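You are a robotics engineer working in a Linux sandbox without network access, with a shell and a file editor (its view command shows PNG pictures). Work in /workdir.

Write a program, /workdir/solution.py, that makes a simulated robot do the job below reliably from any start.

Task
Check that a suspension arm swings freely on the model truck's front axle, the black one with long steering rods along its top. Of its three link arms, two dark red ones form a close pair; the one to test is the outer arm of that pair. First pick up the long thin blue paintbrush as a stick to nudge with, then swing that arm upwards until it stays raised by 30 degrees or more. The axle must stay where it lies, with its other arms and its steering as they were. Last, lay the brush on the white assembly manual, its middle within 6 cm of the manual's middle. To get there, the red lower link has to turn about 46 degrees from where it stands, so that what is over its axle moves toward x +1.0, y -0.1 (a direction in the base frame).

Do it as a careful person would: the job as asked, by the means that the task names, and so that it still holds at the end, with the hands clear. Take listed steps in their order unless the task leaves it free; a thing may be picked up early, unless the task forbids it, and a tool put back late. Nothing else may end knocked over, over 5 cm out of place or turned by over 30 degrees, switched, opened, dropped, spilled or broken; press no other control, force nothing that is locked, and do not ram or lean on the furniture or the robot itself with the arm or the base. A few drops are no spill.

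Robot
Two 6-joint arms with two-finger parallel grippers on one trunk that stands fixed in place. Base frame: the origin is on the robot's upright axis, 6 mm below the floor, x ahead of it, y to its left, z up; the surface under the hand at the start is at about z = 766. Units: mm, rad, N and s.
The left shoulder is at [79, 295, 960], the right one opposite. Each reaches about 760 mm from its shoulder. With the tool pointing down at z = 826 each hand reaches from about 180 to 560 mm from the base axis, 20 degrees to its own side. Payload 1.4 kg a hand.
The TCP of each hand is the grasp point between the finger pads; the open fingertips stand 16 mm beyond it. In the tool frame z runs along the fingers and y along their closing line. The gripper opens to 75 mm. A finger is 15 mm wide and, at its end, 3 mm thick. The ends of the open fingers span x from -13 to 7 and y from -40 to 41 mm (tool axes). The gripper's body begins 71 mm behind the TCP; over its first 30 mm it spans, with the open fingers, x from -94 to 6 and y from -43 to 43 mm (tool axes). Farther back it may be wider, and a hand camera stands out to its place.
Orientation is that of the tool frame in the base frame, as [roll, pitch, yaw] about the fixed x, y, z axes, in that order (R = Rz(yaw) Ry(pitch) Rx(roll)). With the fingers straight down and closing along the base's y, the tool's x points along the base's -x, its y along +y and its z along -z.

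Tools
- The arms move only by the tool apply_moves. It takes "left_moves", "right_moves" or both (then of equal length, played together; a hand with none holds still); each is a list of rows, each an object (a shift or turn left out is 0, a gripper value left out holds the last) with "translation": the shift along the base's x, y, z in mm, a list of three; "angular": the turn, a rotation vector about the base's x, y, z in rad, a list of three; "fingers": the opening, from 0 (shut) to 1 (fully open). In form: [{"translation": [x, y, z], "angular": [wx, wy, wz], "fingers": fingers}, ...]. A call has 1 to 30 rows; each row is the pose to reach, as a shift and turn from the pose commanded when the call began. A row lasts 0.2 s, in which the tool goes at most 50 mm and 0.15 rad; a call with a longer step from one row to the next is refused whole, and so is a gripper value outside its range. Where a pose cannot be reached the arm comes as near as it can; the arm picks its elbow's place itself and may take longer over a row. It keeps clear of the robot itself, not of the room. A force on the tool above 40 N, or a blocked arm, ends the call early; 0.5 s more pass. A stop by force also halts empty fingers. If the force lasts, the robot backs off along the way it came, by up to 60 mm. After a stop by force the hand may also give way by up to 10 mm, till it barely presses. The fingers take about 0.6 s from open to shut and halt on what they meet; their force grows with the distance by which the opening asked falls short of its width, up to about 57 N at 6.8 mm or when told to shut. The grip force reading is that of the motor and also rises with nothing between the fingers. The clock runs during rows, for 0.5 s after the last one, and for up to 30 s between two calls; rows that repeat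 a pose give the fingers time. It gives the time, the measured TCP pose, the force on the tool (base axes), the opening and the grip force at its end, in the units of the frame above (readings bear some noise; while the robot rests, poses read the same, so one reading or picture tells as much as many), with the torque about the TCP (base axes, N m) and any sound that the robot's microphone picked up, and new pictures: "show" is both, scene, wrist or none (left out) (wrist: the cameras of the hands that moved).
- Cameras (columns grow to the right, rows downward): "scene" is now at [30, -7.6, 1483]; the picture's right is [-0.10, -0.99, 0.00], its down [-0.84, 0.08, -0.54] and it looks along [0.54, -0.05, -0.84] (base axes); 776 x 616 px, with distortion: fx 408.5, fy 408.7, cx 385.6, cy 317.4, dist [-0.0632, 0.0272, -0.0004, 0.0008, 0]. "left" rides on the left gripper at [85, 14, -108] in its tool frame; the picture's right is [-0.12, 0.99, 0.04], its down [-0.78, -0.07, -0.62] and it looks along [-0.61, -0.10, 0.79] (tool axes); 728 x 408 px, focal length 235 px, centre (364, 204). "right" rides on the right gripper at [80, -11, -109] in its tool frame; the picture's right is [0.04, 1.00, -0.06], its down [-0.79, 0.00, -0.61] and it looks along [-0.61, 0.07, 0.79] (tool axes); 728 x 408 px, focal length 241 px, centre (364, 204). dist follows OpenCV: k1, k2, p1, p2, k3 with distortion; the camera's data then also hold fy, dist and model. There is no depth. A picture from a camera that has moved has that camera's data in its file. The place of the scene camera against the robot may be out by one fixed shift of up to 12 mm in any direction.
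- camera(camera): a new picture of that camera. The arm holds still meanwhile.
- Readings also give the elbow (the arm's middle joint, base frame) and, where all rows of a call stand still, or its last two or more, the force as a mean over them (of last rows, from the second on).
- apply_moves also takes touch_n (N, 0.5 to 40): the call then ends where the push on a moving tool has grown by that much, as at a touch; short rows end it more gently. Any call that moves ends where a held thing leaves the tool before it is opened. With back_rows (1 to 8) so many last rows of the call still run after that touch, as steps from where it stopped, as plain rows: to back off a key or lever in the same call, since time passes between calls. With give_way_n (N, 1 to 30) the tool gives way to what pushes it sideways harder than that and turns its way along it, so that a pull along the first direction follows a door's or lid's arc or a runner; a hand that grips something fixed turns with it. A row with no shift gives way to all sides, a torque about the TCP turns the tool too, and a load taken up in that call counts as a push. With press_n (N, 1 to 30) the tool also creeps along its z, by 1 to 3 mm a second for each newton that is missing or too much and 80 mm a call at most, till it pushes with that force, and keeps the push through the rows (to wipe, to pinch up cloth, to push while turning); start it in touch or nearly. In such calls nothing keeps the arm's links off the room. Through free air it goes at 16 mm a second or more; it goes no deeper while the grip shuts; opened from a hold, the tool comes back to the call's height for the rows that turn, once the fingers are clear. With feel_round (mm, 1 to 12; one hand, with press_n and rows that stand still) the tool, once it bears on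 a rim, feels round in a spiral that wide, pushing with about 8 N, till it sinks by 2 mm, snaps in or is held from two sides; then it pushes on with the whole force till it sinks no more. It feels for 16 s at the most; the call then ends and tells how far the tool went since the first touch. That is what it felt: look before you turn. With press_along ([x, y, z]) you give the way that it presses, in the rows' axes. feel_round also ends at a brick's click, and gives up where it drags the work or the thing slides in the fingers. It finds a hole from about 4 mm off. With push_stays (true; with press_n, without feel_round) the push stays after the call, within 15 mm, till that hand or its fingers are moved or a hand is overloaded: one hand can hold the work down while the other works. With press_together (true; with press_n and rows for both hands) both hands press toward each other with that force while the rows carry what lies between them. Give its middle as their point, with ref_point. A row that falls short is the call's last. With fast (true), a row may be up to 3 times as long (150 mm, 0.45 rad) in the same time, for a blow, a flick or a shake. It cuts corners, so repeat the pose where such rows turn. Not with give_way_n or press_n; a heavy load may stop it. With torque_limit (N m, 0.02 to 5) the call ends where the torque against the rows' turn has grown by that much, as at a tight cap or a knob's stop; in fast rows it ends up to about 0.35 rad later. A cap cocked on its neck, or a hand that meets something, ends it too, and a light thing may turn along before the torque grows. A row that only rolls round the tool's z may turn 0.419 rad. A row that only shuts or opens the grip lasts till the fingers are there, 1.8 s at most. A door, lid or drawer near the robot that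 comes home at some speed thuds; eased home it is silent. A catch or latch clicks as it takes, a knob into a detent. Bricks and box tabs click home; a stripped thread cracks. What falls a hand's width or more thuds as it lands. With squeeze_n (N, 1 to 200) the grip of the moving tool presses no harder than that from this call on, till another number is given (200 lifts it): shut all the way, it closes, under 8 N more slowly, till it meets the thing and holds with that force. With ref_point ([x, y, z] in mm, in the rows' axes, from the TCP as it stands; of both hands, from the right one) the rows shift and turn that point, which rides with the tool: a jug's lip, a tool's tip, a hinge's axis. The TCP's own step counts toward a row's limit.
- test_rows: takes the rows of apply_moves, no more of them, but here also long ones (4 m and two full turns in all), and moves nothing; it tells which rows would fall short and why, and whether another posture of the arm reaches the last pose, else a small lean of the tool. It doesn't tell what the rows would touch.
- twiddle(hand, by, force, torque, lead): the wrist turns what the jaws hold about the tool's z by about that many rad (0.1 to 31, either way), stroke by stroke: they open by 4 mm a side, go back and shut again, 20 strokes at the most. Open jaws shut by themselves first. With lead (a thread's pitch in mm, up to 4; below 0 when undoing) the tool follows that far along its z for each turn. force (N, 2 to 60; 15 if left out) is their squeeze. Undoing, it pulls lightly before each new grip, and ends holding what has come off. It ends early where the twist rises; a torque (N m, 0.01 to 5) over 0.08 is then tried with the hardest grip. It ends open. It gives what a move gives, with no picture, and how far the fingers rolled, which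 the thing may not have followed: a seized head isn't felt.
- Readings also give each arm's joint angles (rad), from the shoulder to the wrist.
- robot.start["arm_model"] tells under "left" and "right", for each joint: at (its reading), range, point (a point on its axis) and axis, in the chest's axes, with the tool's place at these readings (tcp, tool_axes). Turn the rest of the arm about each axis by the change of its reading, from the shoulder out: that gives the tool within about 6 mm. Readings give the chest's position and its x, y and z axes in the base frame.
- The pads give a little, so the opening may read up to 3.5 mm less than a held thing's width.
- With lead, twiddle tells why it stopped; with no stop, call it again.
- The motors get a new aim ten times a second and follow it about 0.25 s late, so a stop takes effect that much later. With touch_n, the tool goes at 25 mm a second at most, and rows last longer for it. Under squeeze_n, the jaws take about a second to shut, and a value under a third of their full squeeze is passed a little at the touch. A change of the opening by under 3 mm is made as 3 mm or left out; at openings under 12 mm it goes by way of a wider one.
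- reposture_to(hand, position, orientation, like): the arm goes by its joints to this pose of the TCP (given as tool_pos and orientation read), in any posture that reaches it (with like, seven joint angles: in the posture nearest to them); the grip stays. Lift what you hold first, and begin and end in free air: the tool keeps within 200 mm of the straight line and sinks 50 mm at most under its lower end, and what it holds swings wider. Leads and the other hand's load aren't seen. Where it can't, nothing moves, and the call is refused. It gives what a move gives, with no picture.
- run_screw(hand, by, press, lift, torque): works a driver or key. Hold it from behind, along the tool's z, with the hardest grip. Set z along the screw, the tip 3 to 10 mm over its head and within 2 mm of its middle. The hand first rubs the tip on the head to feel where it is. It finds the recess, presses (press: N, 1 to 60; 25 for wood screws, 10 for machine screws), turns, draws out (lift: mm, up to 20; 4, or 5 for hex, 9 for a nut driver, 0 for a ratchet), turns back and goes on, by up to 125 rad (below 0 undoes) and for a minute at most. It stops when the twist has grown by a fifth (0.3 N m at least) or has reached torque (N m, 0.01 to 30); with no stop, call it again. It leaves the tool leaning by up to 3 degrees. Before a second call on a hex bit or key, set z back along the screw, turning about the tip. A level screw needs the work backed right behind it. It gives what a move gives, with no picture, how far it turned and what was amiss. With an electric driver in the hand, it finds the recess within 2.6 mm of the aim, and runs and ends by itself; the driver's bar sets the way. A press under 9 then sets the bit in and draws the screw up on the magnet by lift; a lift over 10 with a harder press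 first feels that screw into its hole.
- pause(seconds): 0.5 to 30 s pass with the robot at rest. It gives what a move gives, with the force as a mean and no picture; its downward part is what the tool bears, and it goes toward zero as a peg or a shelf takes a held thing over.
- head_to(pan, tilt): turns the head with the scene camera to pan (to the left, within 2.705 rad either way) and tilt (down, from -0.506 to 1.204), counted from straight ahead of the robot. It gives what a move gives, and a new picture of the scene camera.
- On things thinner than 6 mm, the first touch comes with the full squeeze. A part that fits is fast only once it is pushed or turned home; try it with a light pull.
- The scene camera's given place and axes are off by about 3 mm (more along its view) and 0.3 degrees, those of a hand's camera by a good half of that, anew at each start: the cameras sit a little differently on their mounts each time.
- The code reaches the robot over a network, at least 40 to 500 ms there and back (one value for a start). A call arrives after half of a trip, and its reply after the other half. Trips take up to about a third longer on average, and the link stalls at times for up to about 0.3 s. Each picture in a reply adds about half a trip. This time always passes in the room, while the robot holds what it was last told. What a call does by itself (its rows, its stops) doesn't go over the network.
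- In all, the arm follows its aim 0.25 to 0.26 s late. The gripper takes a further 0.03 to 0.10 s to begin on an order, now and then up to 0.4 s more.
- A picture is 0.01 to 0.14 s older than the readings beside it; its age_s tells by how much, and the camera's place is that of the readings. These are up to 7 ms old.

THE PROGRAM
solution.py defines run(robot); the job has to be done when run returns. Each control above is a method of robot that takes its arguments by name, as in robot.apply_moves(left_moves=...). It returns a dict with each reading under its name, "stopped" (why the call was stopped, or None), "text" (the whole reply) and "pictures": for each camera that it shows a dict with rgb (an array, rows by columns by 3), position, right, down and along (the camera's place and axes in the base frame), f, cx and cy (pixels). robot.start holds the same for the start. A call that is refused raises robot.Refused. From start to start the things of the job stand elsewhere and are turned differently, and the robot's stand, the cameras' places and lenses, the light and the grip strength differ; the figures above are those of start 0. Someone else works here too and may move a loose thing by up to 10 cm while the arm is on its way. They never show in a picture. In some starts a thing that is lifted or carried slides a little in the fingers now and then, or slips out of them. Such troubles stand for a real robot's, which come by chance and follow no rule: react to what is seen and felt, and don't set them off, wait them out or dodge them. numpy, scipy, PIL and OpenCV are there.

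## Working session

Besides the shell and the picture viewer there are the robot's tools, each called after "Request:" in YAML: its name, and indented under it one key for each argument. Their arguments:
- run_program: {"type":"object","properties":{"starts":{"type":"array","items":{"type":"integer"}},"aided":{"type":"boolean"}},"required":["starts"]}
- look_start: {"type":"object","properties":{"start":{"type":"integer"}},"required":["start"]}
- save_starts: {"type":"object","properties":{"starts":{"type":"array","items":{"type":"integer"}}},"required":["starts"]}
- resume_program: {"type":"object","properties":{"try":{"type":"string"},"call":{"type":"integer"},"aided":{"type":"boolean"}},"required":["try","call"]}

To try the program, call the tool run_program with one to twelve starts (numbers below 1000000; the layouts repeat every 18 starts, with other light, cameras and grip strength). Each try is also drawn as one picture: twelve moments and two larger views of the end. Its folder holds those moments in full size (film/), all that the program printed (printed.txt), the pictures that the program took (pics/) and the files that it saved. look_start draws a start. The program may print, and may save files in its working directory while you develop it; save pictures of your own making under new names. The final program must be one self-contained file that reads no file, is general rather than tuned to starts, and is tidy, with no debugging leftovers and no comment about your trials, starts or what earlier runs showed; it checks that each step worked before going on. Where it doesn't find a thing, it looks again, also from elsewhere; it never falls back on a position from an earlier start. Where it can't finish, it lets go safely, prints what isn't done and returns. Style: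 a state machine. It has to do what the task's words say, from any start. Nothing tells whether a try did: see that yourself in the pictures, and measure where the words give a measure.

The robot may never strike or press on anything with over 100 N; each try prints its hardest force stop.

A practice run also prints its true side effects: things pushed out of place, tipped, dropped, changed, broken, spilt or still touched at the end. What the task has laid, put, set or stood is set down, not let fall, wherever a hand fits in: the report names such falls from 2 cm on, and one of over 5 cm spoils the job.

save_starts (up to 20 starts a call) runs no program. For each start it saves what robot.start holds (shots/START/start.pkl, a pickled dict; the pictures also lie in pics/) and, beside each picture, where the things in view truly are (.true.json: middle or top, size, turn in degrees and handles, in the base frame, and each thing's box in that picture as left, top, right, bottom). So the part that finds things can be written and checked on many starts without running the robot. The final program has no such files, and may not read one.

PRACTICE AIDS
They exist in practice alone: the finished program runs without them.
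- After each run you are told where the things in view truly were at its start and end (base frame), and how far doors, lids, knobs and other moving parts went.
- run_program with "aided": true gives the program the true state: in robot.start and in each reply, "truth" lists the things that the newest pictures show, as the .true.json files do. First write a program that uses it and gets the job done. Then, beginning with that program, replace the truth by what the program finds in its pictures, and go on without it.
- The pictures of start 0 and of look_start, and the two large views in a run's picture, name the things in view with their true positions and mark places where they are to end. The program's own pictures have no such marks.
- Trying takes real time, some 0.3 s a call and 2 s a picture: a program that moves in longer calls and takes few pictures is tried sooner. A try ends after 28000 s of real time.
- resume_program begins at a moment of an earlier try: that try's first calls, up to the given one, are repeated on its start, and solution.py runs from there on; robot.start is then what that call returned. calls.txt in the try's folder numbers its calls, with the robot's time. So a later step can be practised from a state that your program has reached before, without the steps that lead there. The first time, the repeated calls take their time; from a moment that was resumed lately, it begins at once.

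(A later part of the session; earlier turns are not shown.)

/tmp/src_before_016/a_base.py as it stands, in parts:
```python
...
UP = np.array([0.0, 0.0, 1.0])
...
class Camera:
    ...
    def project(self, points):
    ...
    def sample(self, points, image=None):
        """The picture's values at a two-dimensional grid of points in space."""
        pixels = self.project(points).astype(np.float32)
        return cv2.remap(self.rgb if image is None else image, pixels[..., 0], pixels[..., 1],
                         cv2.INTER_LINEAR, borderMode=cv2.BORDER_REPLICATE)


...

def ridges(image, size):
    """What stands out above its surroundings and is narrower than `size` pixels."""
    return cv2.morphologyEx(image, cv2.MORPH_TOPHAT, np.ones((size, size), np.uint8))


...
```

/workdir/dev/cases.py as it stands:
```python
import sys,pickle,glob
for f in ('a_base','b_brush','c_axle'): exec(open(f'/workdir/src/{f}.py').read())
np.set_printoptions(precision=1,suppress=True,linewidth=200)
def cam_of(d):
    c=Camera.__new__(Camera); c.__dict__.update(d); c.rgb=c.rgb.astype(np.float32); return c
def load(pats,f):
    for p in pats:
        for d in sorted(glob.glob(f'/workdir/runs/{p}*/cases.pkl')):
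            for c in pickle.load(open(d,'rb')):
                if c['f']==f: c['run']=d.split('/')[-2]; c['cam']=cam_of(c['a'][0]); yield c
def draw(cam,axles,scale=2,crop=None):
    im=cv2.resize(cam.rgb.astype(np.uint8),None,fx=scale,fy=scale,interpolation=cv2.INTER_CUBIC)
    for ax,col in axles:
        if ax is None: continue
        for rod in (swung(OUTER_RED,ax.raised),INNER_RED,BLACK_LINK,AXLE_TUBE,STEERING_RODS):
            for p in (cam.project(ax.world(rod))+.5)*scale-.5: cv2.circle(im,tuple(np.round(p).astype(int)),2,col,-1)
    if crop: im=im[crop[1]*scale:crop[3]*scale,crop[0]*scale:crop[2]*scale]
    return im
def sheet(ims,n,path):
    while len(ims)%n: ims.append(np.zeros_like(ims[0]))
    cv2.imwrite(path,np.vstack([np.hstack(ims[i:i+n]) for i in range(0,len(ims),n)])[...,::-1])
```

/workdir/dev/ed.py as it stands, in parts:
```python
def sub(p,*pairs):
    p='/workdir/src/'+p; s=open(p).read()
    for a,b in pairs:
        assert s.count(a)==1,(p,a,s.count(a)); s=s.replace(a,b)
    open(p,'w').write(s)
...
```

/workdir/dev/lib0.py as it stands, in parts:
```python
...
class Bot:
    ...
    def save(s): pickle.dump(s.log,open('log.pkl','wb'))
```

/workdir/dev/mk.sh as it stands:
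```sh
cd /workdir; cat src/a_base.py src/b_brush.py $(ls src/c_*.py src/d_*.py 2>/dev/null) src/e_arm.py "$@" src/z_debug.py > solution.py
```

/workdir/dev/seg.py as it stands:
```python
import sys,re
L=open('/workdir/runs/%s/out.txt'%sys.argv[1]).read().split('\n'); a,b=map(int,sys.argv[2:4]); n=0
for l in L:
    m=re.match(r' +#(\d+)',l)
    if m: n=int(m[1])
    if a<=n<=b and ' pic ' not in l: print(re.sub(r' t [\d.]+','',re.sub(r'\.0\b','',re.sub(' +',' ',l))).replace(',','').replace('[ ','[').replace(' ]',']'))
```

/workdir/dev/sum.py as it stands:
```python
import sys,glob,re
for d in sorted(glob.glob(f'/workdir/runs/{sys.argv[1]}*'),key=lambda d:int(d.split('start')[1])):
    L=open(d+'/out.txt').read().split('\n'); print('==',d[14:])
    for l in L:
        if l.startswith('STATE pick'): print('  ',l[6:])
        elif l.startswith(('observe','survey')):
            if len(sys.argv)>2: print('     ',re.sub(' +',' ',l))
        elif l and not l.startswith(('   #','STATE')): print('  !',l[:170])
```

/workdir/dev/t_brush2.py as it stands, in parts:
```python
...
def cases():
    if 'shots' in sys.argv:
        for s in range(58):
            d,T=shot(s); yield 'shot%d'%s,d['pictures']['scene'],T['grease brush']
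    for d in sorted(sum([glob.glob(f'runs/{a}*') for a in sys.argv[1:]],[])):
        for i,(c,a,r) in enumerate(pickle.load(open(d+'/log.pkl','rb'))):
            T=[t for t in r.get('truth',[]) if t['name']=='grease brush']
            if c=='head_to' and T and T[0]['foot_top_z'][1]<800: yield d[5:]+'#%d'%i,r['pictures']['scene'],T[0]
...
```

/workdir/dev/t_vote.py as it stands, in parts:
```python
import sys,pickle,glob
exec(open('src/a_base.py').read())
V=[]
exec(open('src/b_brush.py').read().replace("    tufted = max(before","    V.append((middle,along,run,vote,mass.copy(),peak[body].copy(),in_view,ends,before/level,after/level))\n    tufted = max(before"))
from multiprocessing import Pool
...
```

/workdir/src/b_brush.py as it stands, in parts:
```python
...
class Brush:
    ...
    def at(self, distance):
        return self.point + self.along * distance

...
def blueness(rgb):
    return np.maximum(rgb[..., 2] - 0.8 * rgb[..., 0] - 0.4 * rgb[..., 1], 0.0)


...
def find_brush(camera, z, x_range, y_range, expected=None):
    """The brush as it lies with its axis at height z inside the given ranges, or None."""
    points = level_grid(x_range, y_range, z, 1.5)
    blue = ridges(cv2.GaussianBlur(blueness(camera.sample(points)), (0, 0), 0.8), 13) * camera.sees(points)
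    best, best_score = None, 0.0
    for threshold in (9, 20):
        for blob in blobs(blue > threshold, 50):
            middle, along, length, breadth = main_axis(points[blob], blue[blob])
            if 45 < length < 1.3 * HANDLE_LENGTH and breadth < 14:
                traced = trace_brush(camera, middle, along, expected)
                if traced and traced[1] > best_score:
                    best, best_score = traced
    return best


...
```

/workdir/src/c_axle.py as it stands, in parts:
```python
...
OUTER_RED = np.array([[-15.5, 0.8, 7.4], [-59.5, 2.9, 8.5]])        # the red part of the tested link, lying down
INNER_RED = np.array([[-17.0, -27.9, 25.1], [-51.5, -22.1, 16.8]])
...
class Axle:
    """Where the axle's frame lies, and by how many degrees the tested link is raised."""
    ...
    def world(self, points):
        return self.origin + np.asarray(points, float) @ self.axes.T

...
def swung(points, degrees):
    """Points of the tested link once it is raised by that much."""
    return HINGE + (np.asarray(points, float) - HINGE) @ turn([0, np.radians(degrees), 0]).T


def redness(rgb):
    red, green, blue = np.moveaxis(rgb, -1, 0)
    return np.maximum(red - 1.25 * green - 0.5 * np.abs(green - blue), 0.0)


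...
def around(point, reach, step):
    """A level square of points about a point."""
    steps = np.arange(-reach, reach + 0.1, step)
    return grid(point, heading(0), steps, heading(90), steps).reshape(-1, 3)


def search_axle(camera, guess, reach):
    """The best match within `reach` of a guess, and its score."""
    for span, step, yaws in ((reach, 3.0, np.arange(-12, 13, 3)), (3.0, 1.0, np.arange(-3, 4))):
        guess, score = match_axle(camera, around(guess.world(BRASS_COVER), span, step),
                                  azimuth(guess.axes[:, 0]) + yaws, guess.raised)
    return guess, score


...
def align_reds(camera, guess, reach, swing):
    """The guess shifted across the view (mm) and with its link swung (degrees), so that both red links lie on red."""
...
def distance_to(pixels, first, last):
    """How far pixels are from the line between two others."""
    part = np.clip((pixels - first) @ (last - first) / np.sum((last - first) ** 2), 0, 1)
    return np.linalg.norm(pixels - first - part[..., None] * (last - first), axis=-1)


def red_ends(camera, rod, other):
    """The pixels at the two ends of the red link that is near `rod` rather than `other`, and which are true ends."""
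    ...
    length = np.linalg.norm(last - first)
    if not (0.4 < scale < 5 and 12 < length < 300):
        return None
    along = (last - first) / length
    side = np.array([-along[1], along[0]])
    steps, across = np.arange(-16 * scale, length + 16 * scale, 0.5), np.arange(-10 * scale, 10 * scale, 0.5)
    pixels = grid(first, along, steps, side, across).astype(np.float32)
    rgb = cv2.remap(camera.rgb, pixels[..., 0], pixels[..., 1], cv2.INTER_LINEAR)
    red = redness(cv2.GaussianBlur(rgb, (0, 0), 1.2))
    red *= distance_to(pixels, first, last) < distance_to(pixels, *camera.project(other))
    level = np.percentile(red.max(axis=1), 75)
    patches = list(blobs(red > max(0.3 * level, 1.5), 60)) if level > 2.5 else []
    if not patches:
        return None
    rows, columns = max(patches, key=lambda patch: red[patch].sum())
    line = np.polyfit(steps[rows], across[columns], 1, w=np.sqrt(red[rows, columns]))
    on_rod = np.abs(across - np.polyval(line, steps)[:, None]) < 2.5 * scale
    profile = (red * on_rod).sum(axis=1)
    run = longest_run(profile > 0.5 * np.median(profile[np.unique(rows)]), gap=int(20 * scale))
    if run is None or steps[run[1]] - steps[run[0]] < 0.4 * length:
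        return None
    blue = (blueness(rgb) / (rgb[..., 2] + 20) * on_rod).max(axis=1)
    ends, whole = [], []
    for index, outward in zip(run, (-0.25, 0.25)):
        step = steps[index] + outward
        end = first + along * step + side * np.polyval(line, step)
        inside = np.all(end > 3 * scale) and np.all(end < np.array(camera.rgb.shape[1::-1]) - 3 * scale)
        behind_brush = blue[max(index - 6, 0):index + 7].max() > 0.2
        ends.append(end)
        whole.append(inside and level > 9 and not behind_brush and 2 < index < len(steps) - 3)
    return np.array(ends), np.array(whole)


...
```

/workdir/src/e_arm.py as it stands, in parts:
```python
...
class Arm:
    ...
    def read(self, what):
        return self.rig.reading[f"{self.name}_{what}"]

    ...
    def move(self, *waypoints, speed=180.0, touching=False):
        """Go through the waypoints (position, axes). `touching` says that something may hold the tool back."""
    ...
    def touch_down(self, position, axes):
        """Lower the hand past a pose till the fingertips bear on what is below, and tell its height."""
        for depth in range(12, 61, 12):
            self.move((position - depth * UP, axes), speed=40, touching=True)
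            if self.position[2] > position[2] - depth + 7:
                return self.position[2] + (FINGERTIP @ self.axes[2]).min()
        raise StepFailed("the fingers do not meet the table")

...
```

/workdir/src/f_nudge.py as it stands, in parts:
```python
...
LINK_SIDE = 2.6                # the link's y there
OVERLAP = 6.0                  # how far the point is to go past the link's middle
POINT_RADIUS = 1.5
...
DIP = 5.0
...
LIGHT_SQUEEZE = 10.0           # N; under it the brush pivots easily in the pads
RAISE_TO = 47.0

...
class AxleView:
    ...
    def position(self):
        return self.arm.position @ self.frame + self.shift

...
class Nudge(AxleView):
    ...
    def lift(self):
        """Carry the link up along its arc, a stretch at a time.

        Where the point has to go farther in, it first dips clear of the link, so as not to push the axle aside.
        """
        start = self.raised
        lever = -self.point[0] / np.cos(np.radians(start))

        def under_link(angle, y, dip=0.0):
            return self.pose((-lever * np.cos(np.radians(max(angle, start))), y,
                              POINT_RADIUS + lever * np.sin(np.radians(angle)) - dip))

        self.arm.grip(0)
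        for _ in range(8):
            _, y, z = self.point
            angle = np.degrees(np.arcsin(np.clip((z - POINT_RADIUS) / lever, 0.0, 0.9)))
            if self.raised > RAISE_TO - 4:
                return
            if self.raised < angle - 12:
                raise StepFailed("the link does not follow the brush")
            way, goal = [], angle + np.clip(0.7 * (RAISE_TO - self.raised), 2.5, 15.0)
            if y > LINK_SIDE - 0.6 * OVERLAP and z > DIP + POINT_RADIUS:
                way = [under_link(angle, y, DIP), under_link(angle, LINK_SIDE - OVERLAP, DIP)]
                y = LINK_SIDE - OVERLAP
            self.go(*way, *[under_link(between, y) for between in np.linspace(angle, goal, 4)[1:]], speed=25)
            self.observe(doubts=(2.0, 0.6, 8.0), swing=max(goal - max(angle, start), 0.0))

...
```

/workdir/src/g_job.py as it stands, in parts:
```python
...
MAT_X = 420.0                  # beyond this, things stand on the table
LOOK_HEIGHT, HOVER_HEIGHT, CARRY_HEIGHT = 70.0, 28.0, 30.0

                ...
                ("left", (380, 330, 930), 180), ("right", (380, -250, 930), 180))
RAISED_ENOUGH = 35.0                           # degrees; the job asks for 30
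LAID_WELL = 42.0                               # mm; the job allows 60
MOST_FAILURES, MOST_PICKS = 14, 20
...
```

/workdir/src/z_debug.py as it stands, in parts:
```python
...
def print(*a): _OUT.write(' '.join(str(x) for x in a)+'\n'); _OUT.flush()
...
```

```bash
cd /workdir && grep -n "survey\|observe\| pic \|STATE" runs/020_start88/out.txt | sed 's/ \+/ /g' | cut -c1-130 | sed -n 1,62p; tail -12 runs/020_start88/out.txt | sed 's/ \+/ /g' | cut -c1-330; cat dev/replay.py; cat dev/t_cases.py
```

```text
1:STATE look_round
4: #3 pic scene
5:STATE pick_up left d60 True lean 20 0.0 op36 stick brush [242.2 50.2 768.7] -49
7: #6 pic left
9: #8 pic left
11:STATE recover
13:STATE look_round
15: #11 pic scene
16:STATE pick_up left d60 True lean 20 0.0 op36 stick brush [299.4 50.7 768.7] -43
18: #14 pic left
20: #16 pic left
22: #18 pic left
25:STATE raise_link
26: #22 pic left
29: #26 pic left
30:survey tip [ -7.1 -64.4 100.8] slope 18 raised 0.1 out 60.2 TRUE tip [ -5. -60.5 86.5] slope 23 raised 0.0
32: #28 pic left
33:observe tip [-51.1 -22.7 43.6] slope 43 raised 0.1 out 64.5 TRUE tip [-50.4 -12.8 39. ] slope 48 raised 0.0
35: #31 pic left
36:observe tip [-52.4 2.3 24.5] slope 43 raised 0.1 out 58.7 TRUE tip [-53.9 7.7 17.5] slope 48 raised 0.0
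38: #33 pic left
39:observe tip [-50.8 19.3 1.5] slope 27 raised 0.1 out 58.7 TRUE tip [-52.2 20.3 0. ] slope 25 raised 0.0
41: #35 pic left
42:observe tip [-50.2 14.9 1.8] slope 23 raised 0.1 out 58.5 TRUE tip [-51.2 16. -1. ] slope 21 raised 0.0
44: #37 pic left
45:observe tip [-51.7 5.4 2. ] slope 22 raised 0.1 out 58.5 TRUE tip [-54.7 7.4 -0.5] slope 20 raised 0.0
47: #39 pic left
48:observe tip [-51.7 0.9 1.6] slope 21 raised 0.1 out 58.5 TRUE tip [-52.7 2.1 -1. ] slope 18 raised 0.0
50: #41 pic left
51:observe tip [-51.6 -3.4 1.7] slope 19 raised 0.0 out 58.3 TRUE tip [-54.5 -2.9 -0.5] slope 16 raised 0.0
53: #44 pic left
54:observe tip [-52. -3.6 11.3] slope 19 raised 8.8 out 57.8 TRUE tip [-53.5 -2.9 8.5] slope 16 raised 9.5
56: #46 pic left
57:observe tip [-48.2 -4.1 21.1] slope 18 raised 21.6 out 57.5 TRUE tip [-49.4 -3.9 19. ] slope 16 raised 22.0
59: #48 pic left
60:observe tip [-41.8 -3.4 33.8] slope 19 raised 38.1 out 58.3 TRUE tip [-42.5 -2.3 31. ] slope 17 raised 40.2
62: #50 pic left
63:observe tip [-37.3 -3.7 38. ] slope 18 raised 45.4 out 57.8 TRUE tip [-37.4 -3.2 35.5] slope 16 raised 47.7
67: #55 pic left
69: #57 pic left
71: #59 pic left
73: #61 pic left
74:survey tip [-109.8 -73.3 129.3] slope -3 raised 45.4 out 57.8 TRUE tip [-110.9 -69.9 99. ] slope 9 raised 47.7
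76:STATE recover
77:STATE put_down
82:STATE look_round
84: #69 pic scene
85:STATE pick_up left d60 True lean 20 0.0 op36 stick brush [283. 9.7 768.7] -79
87: #72 pic left
89: #74 pic left
91: #76 pic left
94:STATE raise_link
95: #80 pic left
98: #84 pic left
100: #86 pic left
102: #88 pic left
104: #90 pic left
105:survey tip [-101.1 -71.9 104.7] slope 21 raised 0.1 out 60.3 TRUE tip [-105.7 -68.2 100. ] slope 22 raised 47.7
107:STATE recover
108:STATE put_down
113:STATE look_round
115: #98 pic scene
 #407 pic left
 #408 l t 767.8 at [401.9 211.5 903. ] err [-0.3 -0.3 0. ] [ 0.2 -0.1 0.1] F [3.0, 0.0, 0.3] w 4.5 54.6 B [401.0, 273.0, 908.0] yaw 91.0 z [864.0, 953.0] L 46.9 [514.0, 235.0, 773.0] 0.04
 #409 pic left
survey tip [-102.6 -72.9 104.2] slope 21 raised 0.1 out 61.0 TRUE tip [-108.5 -70.3 99. ] slope 22 raised 47.7
raise_link: the hand's camera does not find the red links
STATE give_up
 #410 l t 771.3 at [284.6 202.1 903.5] err [0.2 0.3 0.5] [-0. -0.1 0.1] F [2.7, -0.5, 1.0] w 4.5 54.6 B [283.0, 264.0, 908.0] yaw 92.0 z [863.0, 954.0] L 46.9 [514.0, 235.0, 773.0] 0.04
 #411 l t 775.4 at [289.6 200.3 785.1] err [ 5.2 -1.5 5.4] [-0.6 -1. 0.5] F [-3.8, 2.3, 15.0] w 4.5 54.9 B [293.0, 267.0, 773.0] yaw 88.0 z [764.0, 782.0] L 46.9 [514.0, 235.0, 773.0] 0.04
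 #412 l t 776.9 at [288.6 200.7 785.5] err [ 4.2 -1.1 17.8] [-1.1 -0.8 -0.4] F [-2.0, 1.5, 6.1] w 4.5 55.4 B [293.0, 267.0, 772.0] yaw 87.0 z [764.0, 781.0] L 46.9 [514.0, 235.0, 773.0] 0.04
give_up: the left arm was stopped: stopped in row 4 (left hand): the force on the tool passed its limit at 43 N (the readings are from after the stop); the commanded pose is now the measured one
Not done: the outer red arm is not raised by 30 degrees.
Not done: the brush does not lie on the manual.
"""python dev/replay.py RUN...: replays logged replies through that run's own program, dumping the vision calls' inputs to runs/X/cases.pkl"""
import sys,pickle,glob,types,os
def replay(d):
    src=open(d+'/solution.py').read().split('# ---- development hooks')[0]
    M=types.ModuleType('sol'); sys.modules['sol']=M; M.print=lambda *a:None; exec(src,M.__dict__)
    LOG=pickle.load(open(d+'/log.pkl','rb')); st={'i':0}; T={}; cases=[]
    class R:
        class Refused(Exception): pass
        start=LOG[0][2]
        def __getattr__(s,n):
            def f(**k):
                st['i']+=1; c,a,r=LOG[st['i']]; assert c==n
                for t in r.get('truth') or []: T[t['name']]=t
                return r
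            return f
    def hook(name):
        f=getattr(M,name)
        def g(*a,**k):
            top=not st.get('in'); st['in']=True
            aa=[dict(x.__dict__) if hasattr(x,'__dict__') else x for x in a]
            aa[0]['rgb']=aa[0]['rgb'].astype('uint8')
            r=f(*a,**k)
            if top:
                st['in']=False
                cases.append(dict(i=st['i'],f=name,a=aa,k=k,r=dict(r.__dict__) if hasattr(r,'__dict__') else r,B=T.get('grease brush'),L=T.get('red lower link')))
            return r
        setattr(M,name,g)
    for n in ('measure_axle','fit_axle','held_point'): hook(n)
    M.run(R()); pickle.dump(cases,open(d+'/cases.pkl','wb')); print(d,len(cases))
for p in sys.argv[1:]:
    for d in sorted(glob.glob(f'/workdir/runs/{p}*')): replay(d)
exec(open('/workdir/dev/cases.py').read())
import time
pats=sys.argv[1:]
for f in ('measure_axle','fit_axle','held_point'):
    n=0; E=[]; t=time.time()
    for c in load(pats,f):
        n+=1
        if f=='held_point':
            r=held_point(c['cam'],*c['a'][1:])
            if r is None or (c['r'] is not None and np.abs(r-c['r']).max()>1): print(f,c['run'],c['i'],r,c['r'])
            continue
        g=Axle(**c['a'][1]); old=c['r'] and Axle(**c['r']); true=c['L']['now']+.8
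        if g.raised<-8: continue
        r=globals()[f](c['cam'],g,*c['a'][2:],**c['k']); P=OUTER_RED[1]
        if r: E.append(r.raised-true)
        if r is None or abs(r.raised-true)>3.5 or (old and np.linalg.norm(old.world(P)-r.world(P))>2.5):
            print(f,c['run'],c['i'],'true %.1f guess %.1f'%(true,g.raised),'new',r and (round(float(r.raised),1),r.world(P)-g.world(P)),'old',old and (round(float(old.raised),1),old.world(P)-g.world(P)))
    print(f,n,'%.2fs each'%((time.time()-t)/max(n,1)),E and (np.mean(E).round(1),np.std(E).round(1)))
```

```bash
cd /workdir && cat dev/cases.py; python - <<'EOF'
import pickle,numpy as np
from PIL import Image
L=pickle.load(open('runs/020_start88/log.pkl','rb'))
ims=[np.asarray(L[i][2]['pictures']['left']['rgb']).astype('uint8') for i in (26,55,57,61)]
Image.fromarray(np.vstack([np.hstack(ims[:2]),np.hstack(ims[2:])])).save('pics/s88.png')
EOF
(python dev/replay.py 020 > /tmp/replay.txt 2>&1; python dev/replay.py 019 >> /tmp/replay.txt 2>&1); cat /tmp/replay.txt
```

```text
import sys,pickle,glob
for f in ('a_base','b_brush','c_axle'): exec(open(f'/workdir/src/{f}.py').read())
np.set_printoptions(precision=1,suppress=True,linewidth=200)
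def cam_of(d):
    c=Camera.__new__(Camera); c.__dict__.update(d); c.rgb=c.rgb.astype(np.float32); return c
def load(pats,f):
    for p in pats:
        for d in sorted(glob.glob(f'/workdir/runs/{p}*/cases.pkl')):
            for c in pickle.load(open(d,'rb')):
                if c['f']==f: c['run']=d.split('/')[-2]; c['cam']=cam_of(c['a'][0]); yield c
def draw(cam,axles,scale=2,crop=None):
    im=cv2.resize(cam.rgb.astype(np.uint8),None,fx=scale,fy=scale,interpolation=cv2.INTER_CUBIC)
    for ax,col in axles:
        if ax is None: continue
        for rod in (swung(OUTER_RED,ax.raised),INNER_RED,BLACK_LINK,AXLE_TUBE,STEERING_RODS):
            for p in (cam.project(ax.world(rod))+.5)*scale-.5: cv2.circle(im,tuple(np.round(p).astype(int)),2,col,-1)
    if crop: im=im[crop[1]*scale:crop[3]*scale,crop[0]*scale:crop[2]*scale]
    return im
def sheet(ims,n,path):
    while len(ims)%n: ims.append(np.zeros_like(ims[0]))
    cv2.imwrite(path,np.vstack([np.hstack(ims[i:i+n]) for i in range(0,len(ims),n)])[...,::-1])
/workdir/runs/020_start79 22
/workdir/runs/020_start84 24
/workdir/runs/020_start85 22
/workdir/runs/020_start86 24
/workdir/runs/020_start87 24
/workdir/runs/020_start88 88
/workdir/runs/020_start89 22
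/workdir/runs/019_start74 20
/workdir/runs/019_start76 26
/workdir/runs/019_start77 22
/workdir/runs/019_start80 20
/workdir/runs/019_start81 24
/workdir/runs/019_start82 22
```

View /workdir/pics/s88.png

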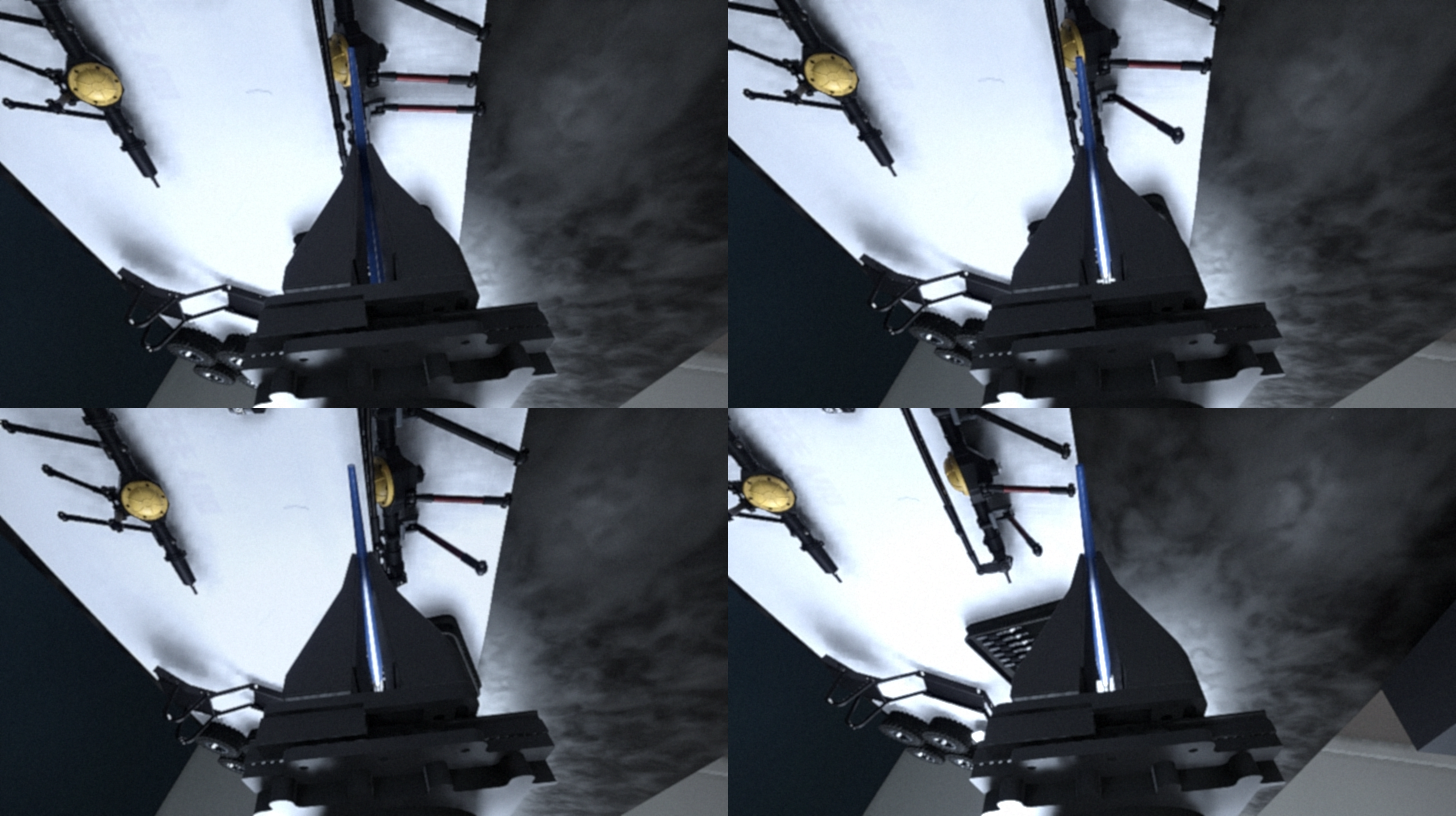

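```bash
cd /workdir && cat > /tmp/a.py <<'EOF'
exec(open('/workdir/dev/cases.py').read())
ims=[]
for c in list(load(['020_start88'],'measure_axle'))[:9]:
    cam=c['cam']; g=Axle(**c['a'][1])
    ms=[search_axle(cam,replace(g,raised=r),45) for r in (0,16,32,46)]
    rough,sc=max(ms,key=lambda m:m[1])
    al=align_reds(cam,rough,16,18)
    rods=al.world(swung(OUTER_RED,al.raised)),al.world(INNER_RED)
    P=np.linspace(*rough.world(swung(OUTER_RED,rough.raised)),12)[None]
    print(c['i'],[round(m[1],2) for m in ms],al.raised,al.origin-rough.origin,red_ends(cam,*rods) is not None,red_ends(cam,*rods[::-1]) is not None,cam.sample(P)[0].mean(0),cam.sample(np.linspace(*rough.world(INNER_RED),12)[None])[0].mean(0), cam.sample(rough.world(around((-40,30,0),6,2))[None])[0].mean(0))
    ims.append(draw(cam,[(rough,(0,255,0)),(al,(255,255,0))],3,(230,0,500,190)))
sheet([ims[1],ims[2],ims[3],ims[4]],2,'/workdir/pics/s88b.png')
EOF
python /tmp/a.py
```

```text
26 [1.94, 1.84, 1.63, 1.62] 4.0 [ 9.8 -1.8  1.4] True True [41.5 22.7 31.2] [71.3 46.8 53.9] [239.2 251.2 254.5]
55 [1.57, 1.5, 1.29, 2.26] 46.0 [-0.1  0.7  0.7] False True [29.1 26.  37.6] [33.2 15.  22.8] [109.2 114.6 124.8]
57 [1.76, 1.69, 1.39, 2.48] 46.0 [-1.   0.8  0.4] False True [19.3 13.  24.1] [33.9 15.5 24.3] [118.4 120.6 133. ]
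59 [1.43, 1.34, 1.21, 2.24] 46.0 [-0.1  0.7  0.7] False True [20.6 13.4 24.2] [35.5 15.4 23.9] [ 89.6  94.8 105.3]
61 [2.23, 2.22, 2.15, 2.71] 46.0 [-0.1  0.7  0.7] False True [25.9 20.2 30. ] [30.8 14.  21.3] [252.4 254.4 254.4]
84 [1.71, 1.64, 1.34, 2.37] 46.0 [-0.1  0.7  0.7] False True [28.3 24.1 36.5] [32.6 14.8 23.9] [120.6 125.9 134.6]
86 [1.68, 1.6, 1.43, 2.46] 46.0 [-0.1  0.7  0.7] False True [20.7 14.7 26.5] [32.2 14.7 23.3] [129.9 133.7 144. ]
88 [1.42, 1.34, 1.08, 2.21] 46.0 [-0.1  0.7  0.7] False True [23.4 20.8 34.6] [39.1 17.7 26.4] [81.5 86.7 98.5]
90 [2.24, 2.23, 2.17, 2.71] 46.0 [0. 0. 0.] False True [25.3 20.7 29.6] [32.8 14.7 21.1] [225.4 239.2 251.5]
```

View /workdir/pics/s88b.png

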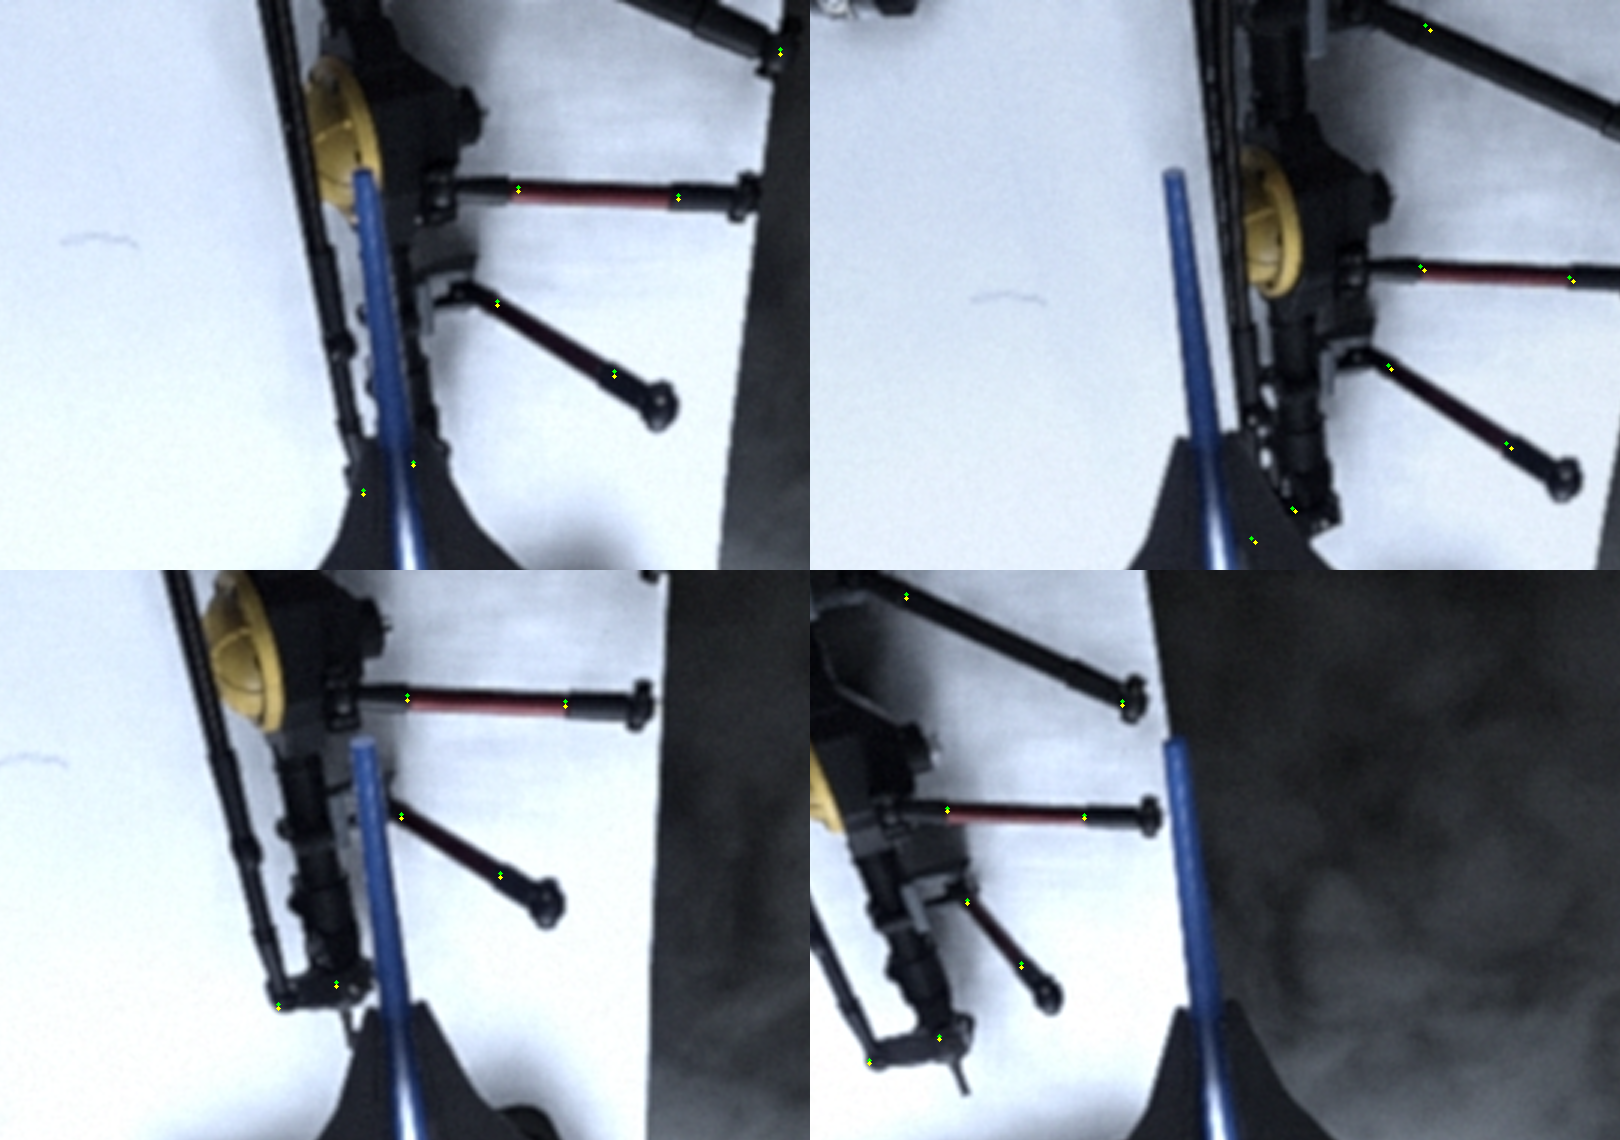

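```bash
cd /workdir && cat > /tmp/f.py <<'EOF'
import re,glob,numpy as np
R=[]
for d in sorted(glob.glob('/workdir/runs/01[6-9]*')+glob.glob('/workdir/runs/020*')):
    for l in open(d+'/out.txt'):
        m=re.match(r' +#(\d+) (\w) t \S+ at \[([^]]*)\] err \[([^]]*)\] \[[^]]*\] F \[([^]]*)\] w (\S+)',l)
        if m:
            e=float(m[4].split()[2]); F=np.array(eval(m[5])); at=np.array(m[3].split(),float)
            if F[2]>5 or e>5: R.append((F[2],e,d[14:],int(m[1]),m[2],at.round(),float(m[6])))
R.sort(key=lambda r:-r[0])
for r in R[:14]: print(r)
A=np.array([r[:2] for r in R if r[5][2]<800]); print(len(A))
for lo in range(0,20,2):
    s=A[(A[:,1]>=lo)&(A[:,1]<lo+2),0]
    if len(s): print(lo,len(s),np.percentile(s,[0,10,50,90,100]).round(0))
Z=[]
for d in sorted(glob.glob('/workdir/runs/01[6-9]*')+glob.glob('/workdir/runs/020*')):
    for l in open(d+'/out.txt'):
        m=re.match(r' +#(\d+) (\w) t \S+ at \[([^]]*)\] err \[([^]]*)\] \[[^]]*\] F \[([^]]*)\] w (\S+)',l)
        if m and float(m[6])>14 and 800<float(m[3].split()[2])<830: Z.append((float(m[4].split()[2]),eval(m[5])[2]))
print(len(Z),np.percentile(Z,[0,1,10,50,90,99,100],axis=0).T.round(1))
EOF
python /tmp/f.py
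```

```text
(np.float64(28.4), 16.9, '016_start7', 18, 'l', array([280., 195., 770.]), 4.2)
(np.float64(24.1), 18.3, '020_start87', 24, 'l', array([282., 126., 765.]), 7.6)
(np.float64(22.7), 17.1, '017_start83', 20, 'l', array([281., 126., 780.]), 8.2)
(np.float64(22.6), 17.4, '018_start75', 17, 'l', array([281., 127., 776.]), 8.3)
(np.float64(22.5), 18.1, '019_start76', 22, 'l', array([281., 125., 772.]), 7.8)
(np.float64(22.4), 18.3, '017_start76', 22, 'l', array([283., 124., 772.]), 7.7)
(np.float64(21.9), 16.4, '019_start82', 20, 'l', array([281., 124., 784.]), 7.5)
(np.float64(20.9), 16.6, '020_start84', 34, 'l', array([282., 124., 777.]), 7.0)
(np.float64(20.5), 13.1, '017_start72', 13, 'r', array([ 245., -146.,  781.]), 36.0)
(np.float64(18.6), 24.8, '019_start77', 36, 'l', array([293., 181., 781.]), 35.6)
(np.float64(16.7), 15.2, '017_start78', 14, 'l', array([300., 143., 771.]), 36.2)
(np.float64(15.2), 14.0, '019_start77', 23, 'l', array([291., 140., 762.]), 5.5)
(np.float64(15.0), 5.4, '020_start88', 411, 'l', array([290., 200., 785.]), 4.5)
(np.float64(14.4), 17.9, '018_start76', 14, 'l', array([322.,  90., 774.]), 35.8)
274
2 3 [5. 5. 5. 6. 6.]
4 10 [ 2.  2.  6. 10. 15.]
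6 46 [ 2.  5.  6. 11. 14.]
8 90 [ 3.  5.  7.  9. 14.]
10 26 [ 6.  6.  8. 11. 12.]
12 47 [ 4.  7.  8. 12. 20.]
14 21 [ 7.  8.  9. 14. 17.]
16 21 [ 6. 10. 12. 23. 28.]
18 8 [12. 12. 14. 23. 24.]
106 [[-3.8 -3.6 -1.8 -0.4  0.9  1.6  2.2]
 [-3.  -2.7 -1.1  1.3  2.1  2.8  3. ]]
```

```bash
cd /workdir && python - <<'EOF'
import pickle,numpy as np
L=pickle.load(open('runs/020_start89/log.pkl','rb'));last=None
for i,(c,a,r) in enumerate(L):
    for t in r.get('truth') or []:
        if t['name']=='assembly manual' and t['centre']!=last: last=t['centre']; print(i,c,last,t['yaw'])
EOF
python dev/seg.py 020_start89 57 66 | cut -c1-170; python dev/sum.py 020_start86 v | grep observe | cut -c1-130;  python dev/sum.py 020_start79 v | grep observe | cut -c1-130; grep -o "L [-0-9.]* \[.*" runs/020_start86/out.txt | uniq | tr '\n' ';'
```

```text
0 start [519.0, -239.0, 764.0] 2.0
62 apply_moves [530.0, -240.0, 764.0] 0.0
 #57 r at [292. 8.9 779.7] err [0.8 -0.1 11.7] [-0.2 -0.3 -0.4] F [-3.2 -4.1 6.6] w 35.9 0.1 B [289 20 766] yaw -78 z [761 771] L 44.7 [540 253 768] 0.03
 #59 r at [292.2 8.8 779.9] err [0.2 -0.1 8.2] [-0. -0. -0.1] F [0.5 -0.9 7] w 35.9 0 B [289 20 766] yaw -78 z [761 771] L 44.7 [540 253 768] 0.03
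 #61 r at [294.6 10.7 808.4] err [0.8 1.1 -1.2] [-0.1 -0. 0.2] F [0.9 -0.3 -1.5] w 7.8 49.6 B [294 23 788] yaw -77 z [761 815] L 44.7 [540 253 768] 0.03
STATE put_down
 #62 r at [534.6 -255.2 809.5] err [0.6 1.3 -0.1] [-0.2 -0.1 0.5] F [-7 -1.6 -0.6] w 7.8 50.2 B [534 -237 793] yaw -86 z [770 817] L 44.7 [540 253 768] 0.03
 #63 r at [535.4 -256.7 783.5] err [1.4 -0.2 11.9] [0. -0.2 -0.1] F [0.2 0.9 6.1] w 7.8 49.7 B [534 -239 772] yaw -87 z [767 777] L 44.7 [540 253 768] 0.03
 #64 r at [532.7 -257.4 785.5] err [-2.7 -0.7 1.] [-0.1 0.6 -0.2] F [1.6 -0.6 0.5] w 7.8 49.9 B [532 -239 772] yaw -87 z [767 778] L 44.7 [540 253 768] 0.03
 #66 r at [534. -257. 842.1] err [1.1 0. -3.2] [-0.1 0.2 -0.] F [2.7 0.3 -2.7] w 23.7 0 B [532 -239 772] yaw -87 z [767 777] L 44.7 [540 253 768] 0.03
STATE look_round
      observe tip [-67.5 -17.4 46.3] slope 52 raised 0.0 out 60.0 TRUE tip [-61.3 -13.4 40. ] slope 59 raised 0.0
      observe tip [-61.2 -2.8 19.9] slope 53 raised 0.0 out 59.8 TRUE tip [-55.6 1.2 14. ] slope 59 raised 0.0
      observe tip [-47.2 14.2 2. ] slope 37 raised 0.0 out 59.8 TRUE tip [-45. 12.9 1.5] slope 33 raised 0.0
      observe tip [-46.8 13.6 1.6] slope 34 raised 0.0 out 59.8 TRUE tip [-45.6 12.6 2. ] slope 29 raised 0.0
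      observe tip [-56.2 7.7 1.6] slope 29 raised 0.0 out 59.8 TRUE tip [-53.7 6.4 1.5] slope 26 raised 0.0
      observe tip [-53.4 3.3 2.2] slope 29 raised -0.0 out 59.8 TRUE tip [-51.6 2.2 2.5] slope 26 raised 0.0
      observe tip [-51.4 -1.2 1.5] slope 29 raised 0.0 out 60.5 TRUE tip [-49.2 -0.4 1. ] slope 26 raised 0.8
      observe tip [-51.4 -0.5 13.3] slope 29 raised 12.8 out 60.3 TRUE tip [-48.7 -0.9 13. ] slope 26 raised 13.6
      observe tip [-46.9 -1.6 27.6] slope 29 raised 30.0 out 60.5 TRUE tip [-42.5 -1.5 25.5] slope 26 raised 31.9
      observe tip [-37.4 -2. 38.4] slope 29 raised 48.7 out 60.8 TRUE tip [-33.6 -1.3 36. ] slope 26 raised 50.0
      observe tip [-62.5 -9.1 56.1] slope 45 raised 2.1 out 77.2 TRUE tip [-56.4 -0.4 43.5] slope 54 raised 0.0
      observe tip [-57.8 1.9 25.1] slope 45 raised 2.1 out 77.0 TRUE tip [-52.8 10.4 13. ] slope 53 raised 0.0
      observe tip [-49.6 12. 1.7] slope 27 raised 2.1 out 77.0 TRUE tip [-49.8 13.6 -5.5] slope 27 raised 0.0
      observe tip [-53.2 4.2 2. ] slope 24 raised 2.1 out 77.0 TRUE tip [-52.3 5.6 -6. ] slope 25 raised 0.0
      observe tip [-53.4 -1.6 1. ] slope 23 raised 2.0 out 78.2 TRUE tip [-53.9 1. -7. ] slope 22 raised 0.1
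      observe tip [-54.1 -2.5 13. ] slope 21 raised 12.0 out 78.0 TRUE tip [-51.9 -0.2 5. ] slope 21 raised 13.0
      observe tip [-47.9 -1.7 25.9] slope 22 raised 28.5 out 78.2 TRUE tip [-46.4 1.2 18.5] slope 21 raised 30.5
      observe tip [-42.3 0.8 35.3] slope 22 raised 41.1 out 78.0 TRUE tip [-38.8 1.8 27. ] slope 21 raised 41.9
      observe tip [-36.1 -0.5 40.9] slope 22 raised 51.6 out 78.0 TRUE tip [-33. 0.3 30.5] slope 22 raised 52.3
L -0.8 [549.0, 259.0, 764.0] 0.09;L -0.0 [548.0, 258.0, 764.0] 0.07;L 12.8 [548.0, 258.0, 764.0] 0.06;L 31.1 [547.0, 258.0, 764.0] 0.04;L 49.2 [547.0, 257.0, 764.0] 0.04;
```

```bash
cd /workdir && cat > /tmp/f.py <<'EOF'
import re,glob,numpy as np
R=[]
for d in sorted(glob.glob('/workdir/runs/01[0-9]*')+glob.glob('/workdir/runs/020*')):
    L=open(d+'/out.txt').read().split('\n')
    for i,l in enumerate(L):
        if l.startswith('STATE put_down') and L[i-1].startswith('   #'):
            o=[]
            for k in (i-1,i+1):
                m=re.match(r' +#(\d+) (\w) t .* w (\S+) .* z \[([^]]*)\]',L[k])
                if m: z=eval(m[4]); o+=[m[2],int(m[1]),float(m[3]),int(z[1]-z[0])]
            if len(o)==8: R.append((d[14:],*o))
print(len(R),sorted(r[4] for r in R))
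for r in R:
    if max(r[4],r[8])>26: print(r)
EOF
python /tmp/f.py
```

```text
51 [9, 10, 10, 10, 10, 10, 10, 10, 11, 11, 11, 11, 11, 11, 11, 11, 11, 11, 11, 11, 11, 12, 12, 12, 12, 13, 13, 13, 13, 13, 14, 14, 14, 14, 14, 14, 15, 16, 17, 19, 20, 22, 22, 23, 23, 34, 36, 50, 53, 54, 57]
('011_start16', 'r', 59, 7.8, 53, 'r', 60, 7.8, 41)
('015_start7', 'l', 14, 4.5, 12, 'l', 16, 4.5, 37)
('016_start7', 'l', 14, 4.2, 11, 'l', 16, 4.2, 63)
('017_start76', 'l', 18, 7.6, 36, 'l', 20, 7.6, 45)
('018_start76', 'l', 18, 7.8, 57, 'l', 20, 7.8, 56)
('018_start76', 'r', 89, 7.8, 50, 'r', 90, 7.8, 43)
('018_start77', 'r', 67, 7.9, 13, 'r', 69, 7.7, 46)
('019_start77', 'l', 20, 5.7, 10, 'l', 21, 5.5, 63)
('019_start82', 'l', 17, 7.5, 34, 'l', 18, 7.5, 43)
('019_start82', 'r', 83, 7.5, 14, 'r', 84, 7.5, 27)
('020_start89', 'r', 61, 7.8, 54, 'r', 62, 7.8, 47)
```

```bash
cd /workdir && cp src/c_axle.py dev/c_axle_020.py && cat > /tmp/e.py <<'EOF'
exec(open('/workdir/dev/ed.py').read())
sub('c_axle.py',('''    red = redness(cv2.GaussianBlur(rgb, (0, 0), 1.2))
    red *= distance_to(pixels, first, last) < distance_to(pixels, *camera.project(other))
    level = np.percentile(red.max(axis=1), 75)
''','''    smooth, on_brush = cv2.GaussianBlur(rgb, (0, 0), 1.2), blueness(rgb) > 0.2 * (rgb[..., 2] + 20)
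    nearer = distance_to(pixels, first, last) < distance_to(pixels, *camera.project(other))
    red = redness(smooth) * nearer
    coloured = np.percentile(red.max(axis=1), 75) > 9
    if not coloured:           # a link that faces away from the light shows only as a dark line on the mat
        dark = ridges(-np.log(smooth[..., 2] + 20), 1, 2 * int(10 * scale) + 1) * nearer * ~on_brush
        red += 8 * np.maximum(dark - 0.4, 0) * ((steps > 0) & (steps < length))[:, None]
    level = np.percentile(red.max(axis=1), 75)
'''),('''    blue = (blueness(rgb) / (rgb[..., 2] + 20) * on_rod).max(axis=1)
''',''),
('''blue[max(index - 6, 0):index + 7].max() > 0.2''','''(on_brush & on_rod)[max(index - 6, 0):index + 7].any()'''),
("inside and level > 9 and","inside and coloured and"))
sub('a_base.py',('''def ridges(image, size):
    """What stands out above its surroundings and is narrower than `size` pixels."""
    return cv2.morphologyEx(image, cv2.MORPH_TOPHAT, np.ones((size, size), np.uint8))''','''def ridges(image, rows, columns):
    """What stands out above its surroundings and is too narrow to hold a patch of this size."""
    return cv2.morphologyEx(image, cv2.MORPH_TOPHAT, np.ones((rows, columns), np.uint8))'''))
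sub('b_brush.py',("(0, 0), 0.8), 13)","(0, 0), 0.8), 13, 13)"))
sub('e_arm.py',('''        for depth in range(12, 61, 12):
            self.move((position - depth * UP, axes), speed=40, touching=True)
            if self.position[2] > position[2] - depth + 7:
''','''        for depth in range(12, 67, 6):
            self.move((position - depth * UP, axes), speed=40, touching=True)
            held_back = self.position[2] - (position[2] - depth)
            if held_back > (3 if self.read("contact_force")[2] > 10 else 7):
'''))
sub('f_nudge.py',("RAISE_TO = 47.0","RAISE_TO, RAISED_ENOUGH = 46.0, 35.0           # degrees; the job asks for 30"),
("if y > LINK_SIDE - 0.6 * OVERLAP and z > DIP + POINT_RADIUS:","if y > LINK_SIDE - 0.6 * OVERLAP and z > DIP + POINT_RADIUS and self.raised < RAISED_ENOUGH:"))
sub('g_job.py',("RAISED_ENOUGH = 35.0                           # degrees; the job asks for 30\n",""),("70.0, 28.0, 30.0","70.0, 28.0, 40.0"))
EOF
python /tmp/e.py; ls runs/*/cases.pkl | wc -l; python dev/t_cases.py 01 02 2>&1 | cut -c1-200
```

```text
31
measure_axle 015_start13 130 true -3.6 guess -3.5 new (-2.0, array([ 2.2, -2.2, -2.1])) old (-11.1, array([14.1, -4.3, -1.7]))
measure_axle 015_start13 328 true 46.9 guess -0.5 new (45.8, array([-3.4, -4.5, -1.2])) old (45.8, array([-0.5,  0.1, -5.9]))
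measure_axle 015_start14 52 true 0.2 guess -0.1 new (56.8, array([-2.1, -9.8,  8.5])) old (0.5, array([ 1.6, -6.5,  1.4]))
measure_axle 015_start14 66 true 0.2 guess 0.4 new (56.3, array([ 2.9, -4.3,  4.4])) old (1.0, array([ 5.6, -2.1, -0.3]))
measure_axle 015_start14 176 true 0.4 guess -0.1 new (54.8, array([-0.8, -9.1,  7.7])) old (0.5, array([ 3. , -5.8,  0.7]))
measure_axle 015_start14 190 true 0.4 guess 0.5 new (57.8, array([ 2.1, -5.1,  5.4])) old None
measure_axle 015_start14 233 true 1.6 guess -0.1 new (55.7, array([ -2.4, -10.4,  11.3])) old None
measure_axle 015_start14 235 true 1.6 guess -0.1 new (56.1, array([ 0.9, -9.7,  6.4])) old None
measure_axle 015_start14 253 true 1.6 guess 1.7 new (57.1, array([ 1.6, -5.2,  5.1])) old None
measure_axle 015_start14 255 true 1.6 guess 1.7 new (55.1, array([ 2.8, -5.5,  3.7])) old None
measure_axle 015_start14 423 true 53.8 guess 42.8 new None old None
measure_axle 015_start14 429 true 53.8 guess 42.8 new (51.7, array([ 2.4, -8.5,  0.6])) old (52.3, array([ 6.5, -5.8, -4.7]))
measure_axle 015_start2 47 true 0.1 guess -0.3 new (-0.3, array([ 0.5,  2. , -1.9])) old (-10.9, array([11.4, -1. ,  0.2]))
measure_axle 015_start2 108 true 0.6 guess -0.2 new (0.0, array([ 4.7,  1. , -3.4])) old (-11.0, array([ 1.7, -4.6, -3.9]))
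measure_axle 015_start2 170 true 0.9 guess 1.9 new (0.7, array([ 1.8,  3.4, -0.4])) old (-10.7, array([13.1,  1.3,  0.4]))
measure_axle 015_start2 210 true 0.9 guess 3.9 new (1.6, array([ -4.4, -19.8,  21.5])) old (-10.1, array([19.4, -7.2,  5.9]))
measure_axle 015_start7 154 true 51.8 guess 48.4 new (49.4, array([ 21.8,  16.5, -20.6])) old (50.6, array([ 8.4,  1.1, -5.3]))
measure_axle 016_start13 63 true 47.4 guess 46.7 new (45.6, array([ 0.2, -1.4,  6.3])) old (47.1, array([2. , 0.9, 0.8]))
measure_axle 016_start13 92 true 47.4 guess 47.1 new (46.2, array([ -1.2, -11.9,   8.6])) old (46.8, array([ -0. , -11. ,   6.1]))
measure_axle 016_start14 44 true 47.3 guess 45.3 new (45.3, array([1.2, 4.8, 2.1])) old (47.4, array([ 2.7,  5.5, -0.7]))
measure_axle 016_start2 76 true 44.4 guess 44.4 new (43.9, array([  1.6, -10.9,   3.5])) old (44.9, array([ 3. , -9.7,  0.2]))
measure_axle 016_start7 99 true 50.2 guess 49.9 new (49.7, array([ 7.5, -0.9,  4.1])) old (50.5, array([8.5, 0.2, 1.7]))
measure_axle 017_start73 61 true 46.0 guess 45.3 new (44.9, array([ 4.5,  1.4, -0.3])) old (42.3, array([ 4.4, -2.7,  5.9]))
measure_axle 017_start83 65 true 46.9 guess 45.2 new (44.4, array([ 2.6, -1.1, -0.6])) old (45.7, array([ 3.8,  0.6, -3.6]))
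measure_axle 017_start83 96 true 46.9 guess 45.7 new (44.3, array([-14.4,   2.4,  -7. ])) old (46.8, array([-14.1,   5.2, -11.8]))
measure_axle 020_start88 349 true 47.7 guess 0.1 new (44.0, array([7.7, 5.4, 1.3])) old None
measure_axle 203 0.60s each (np.float64(1.7), np.float64(11.2))
fit_axle 015_start13 109 true -3.6 guess 13.4 new None old None
fit_axle 015_start2 205 true 0.9 guess 3.9 new None old None
fit_axle 451 0.02s each (np.float64(-0.3), np.float64(0.6))
held_point 544 0.01s each []
```

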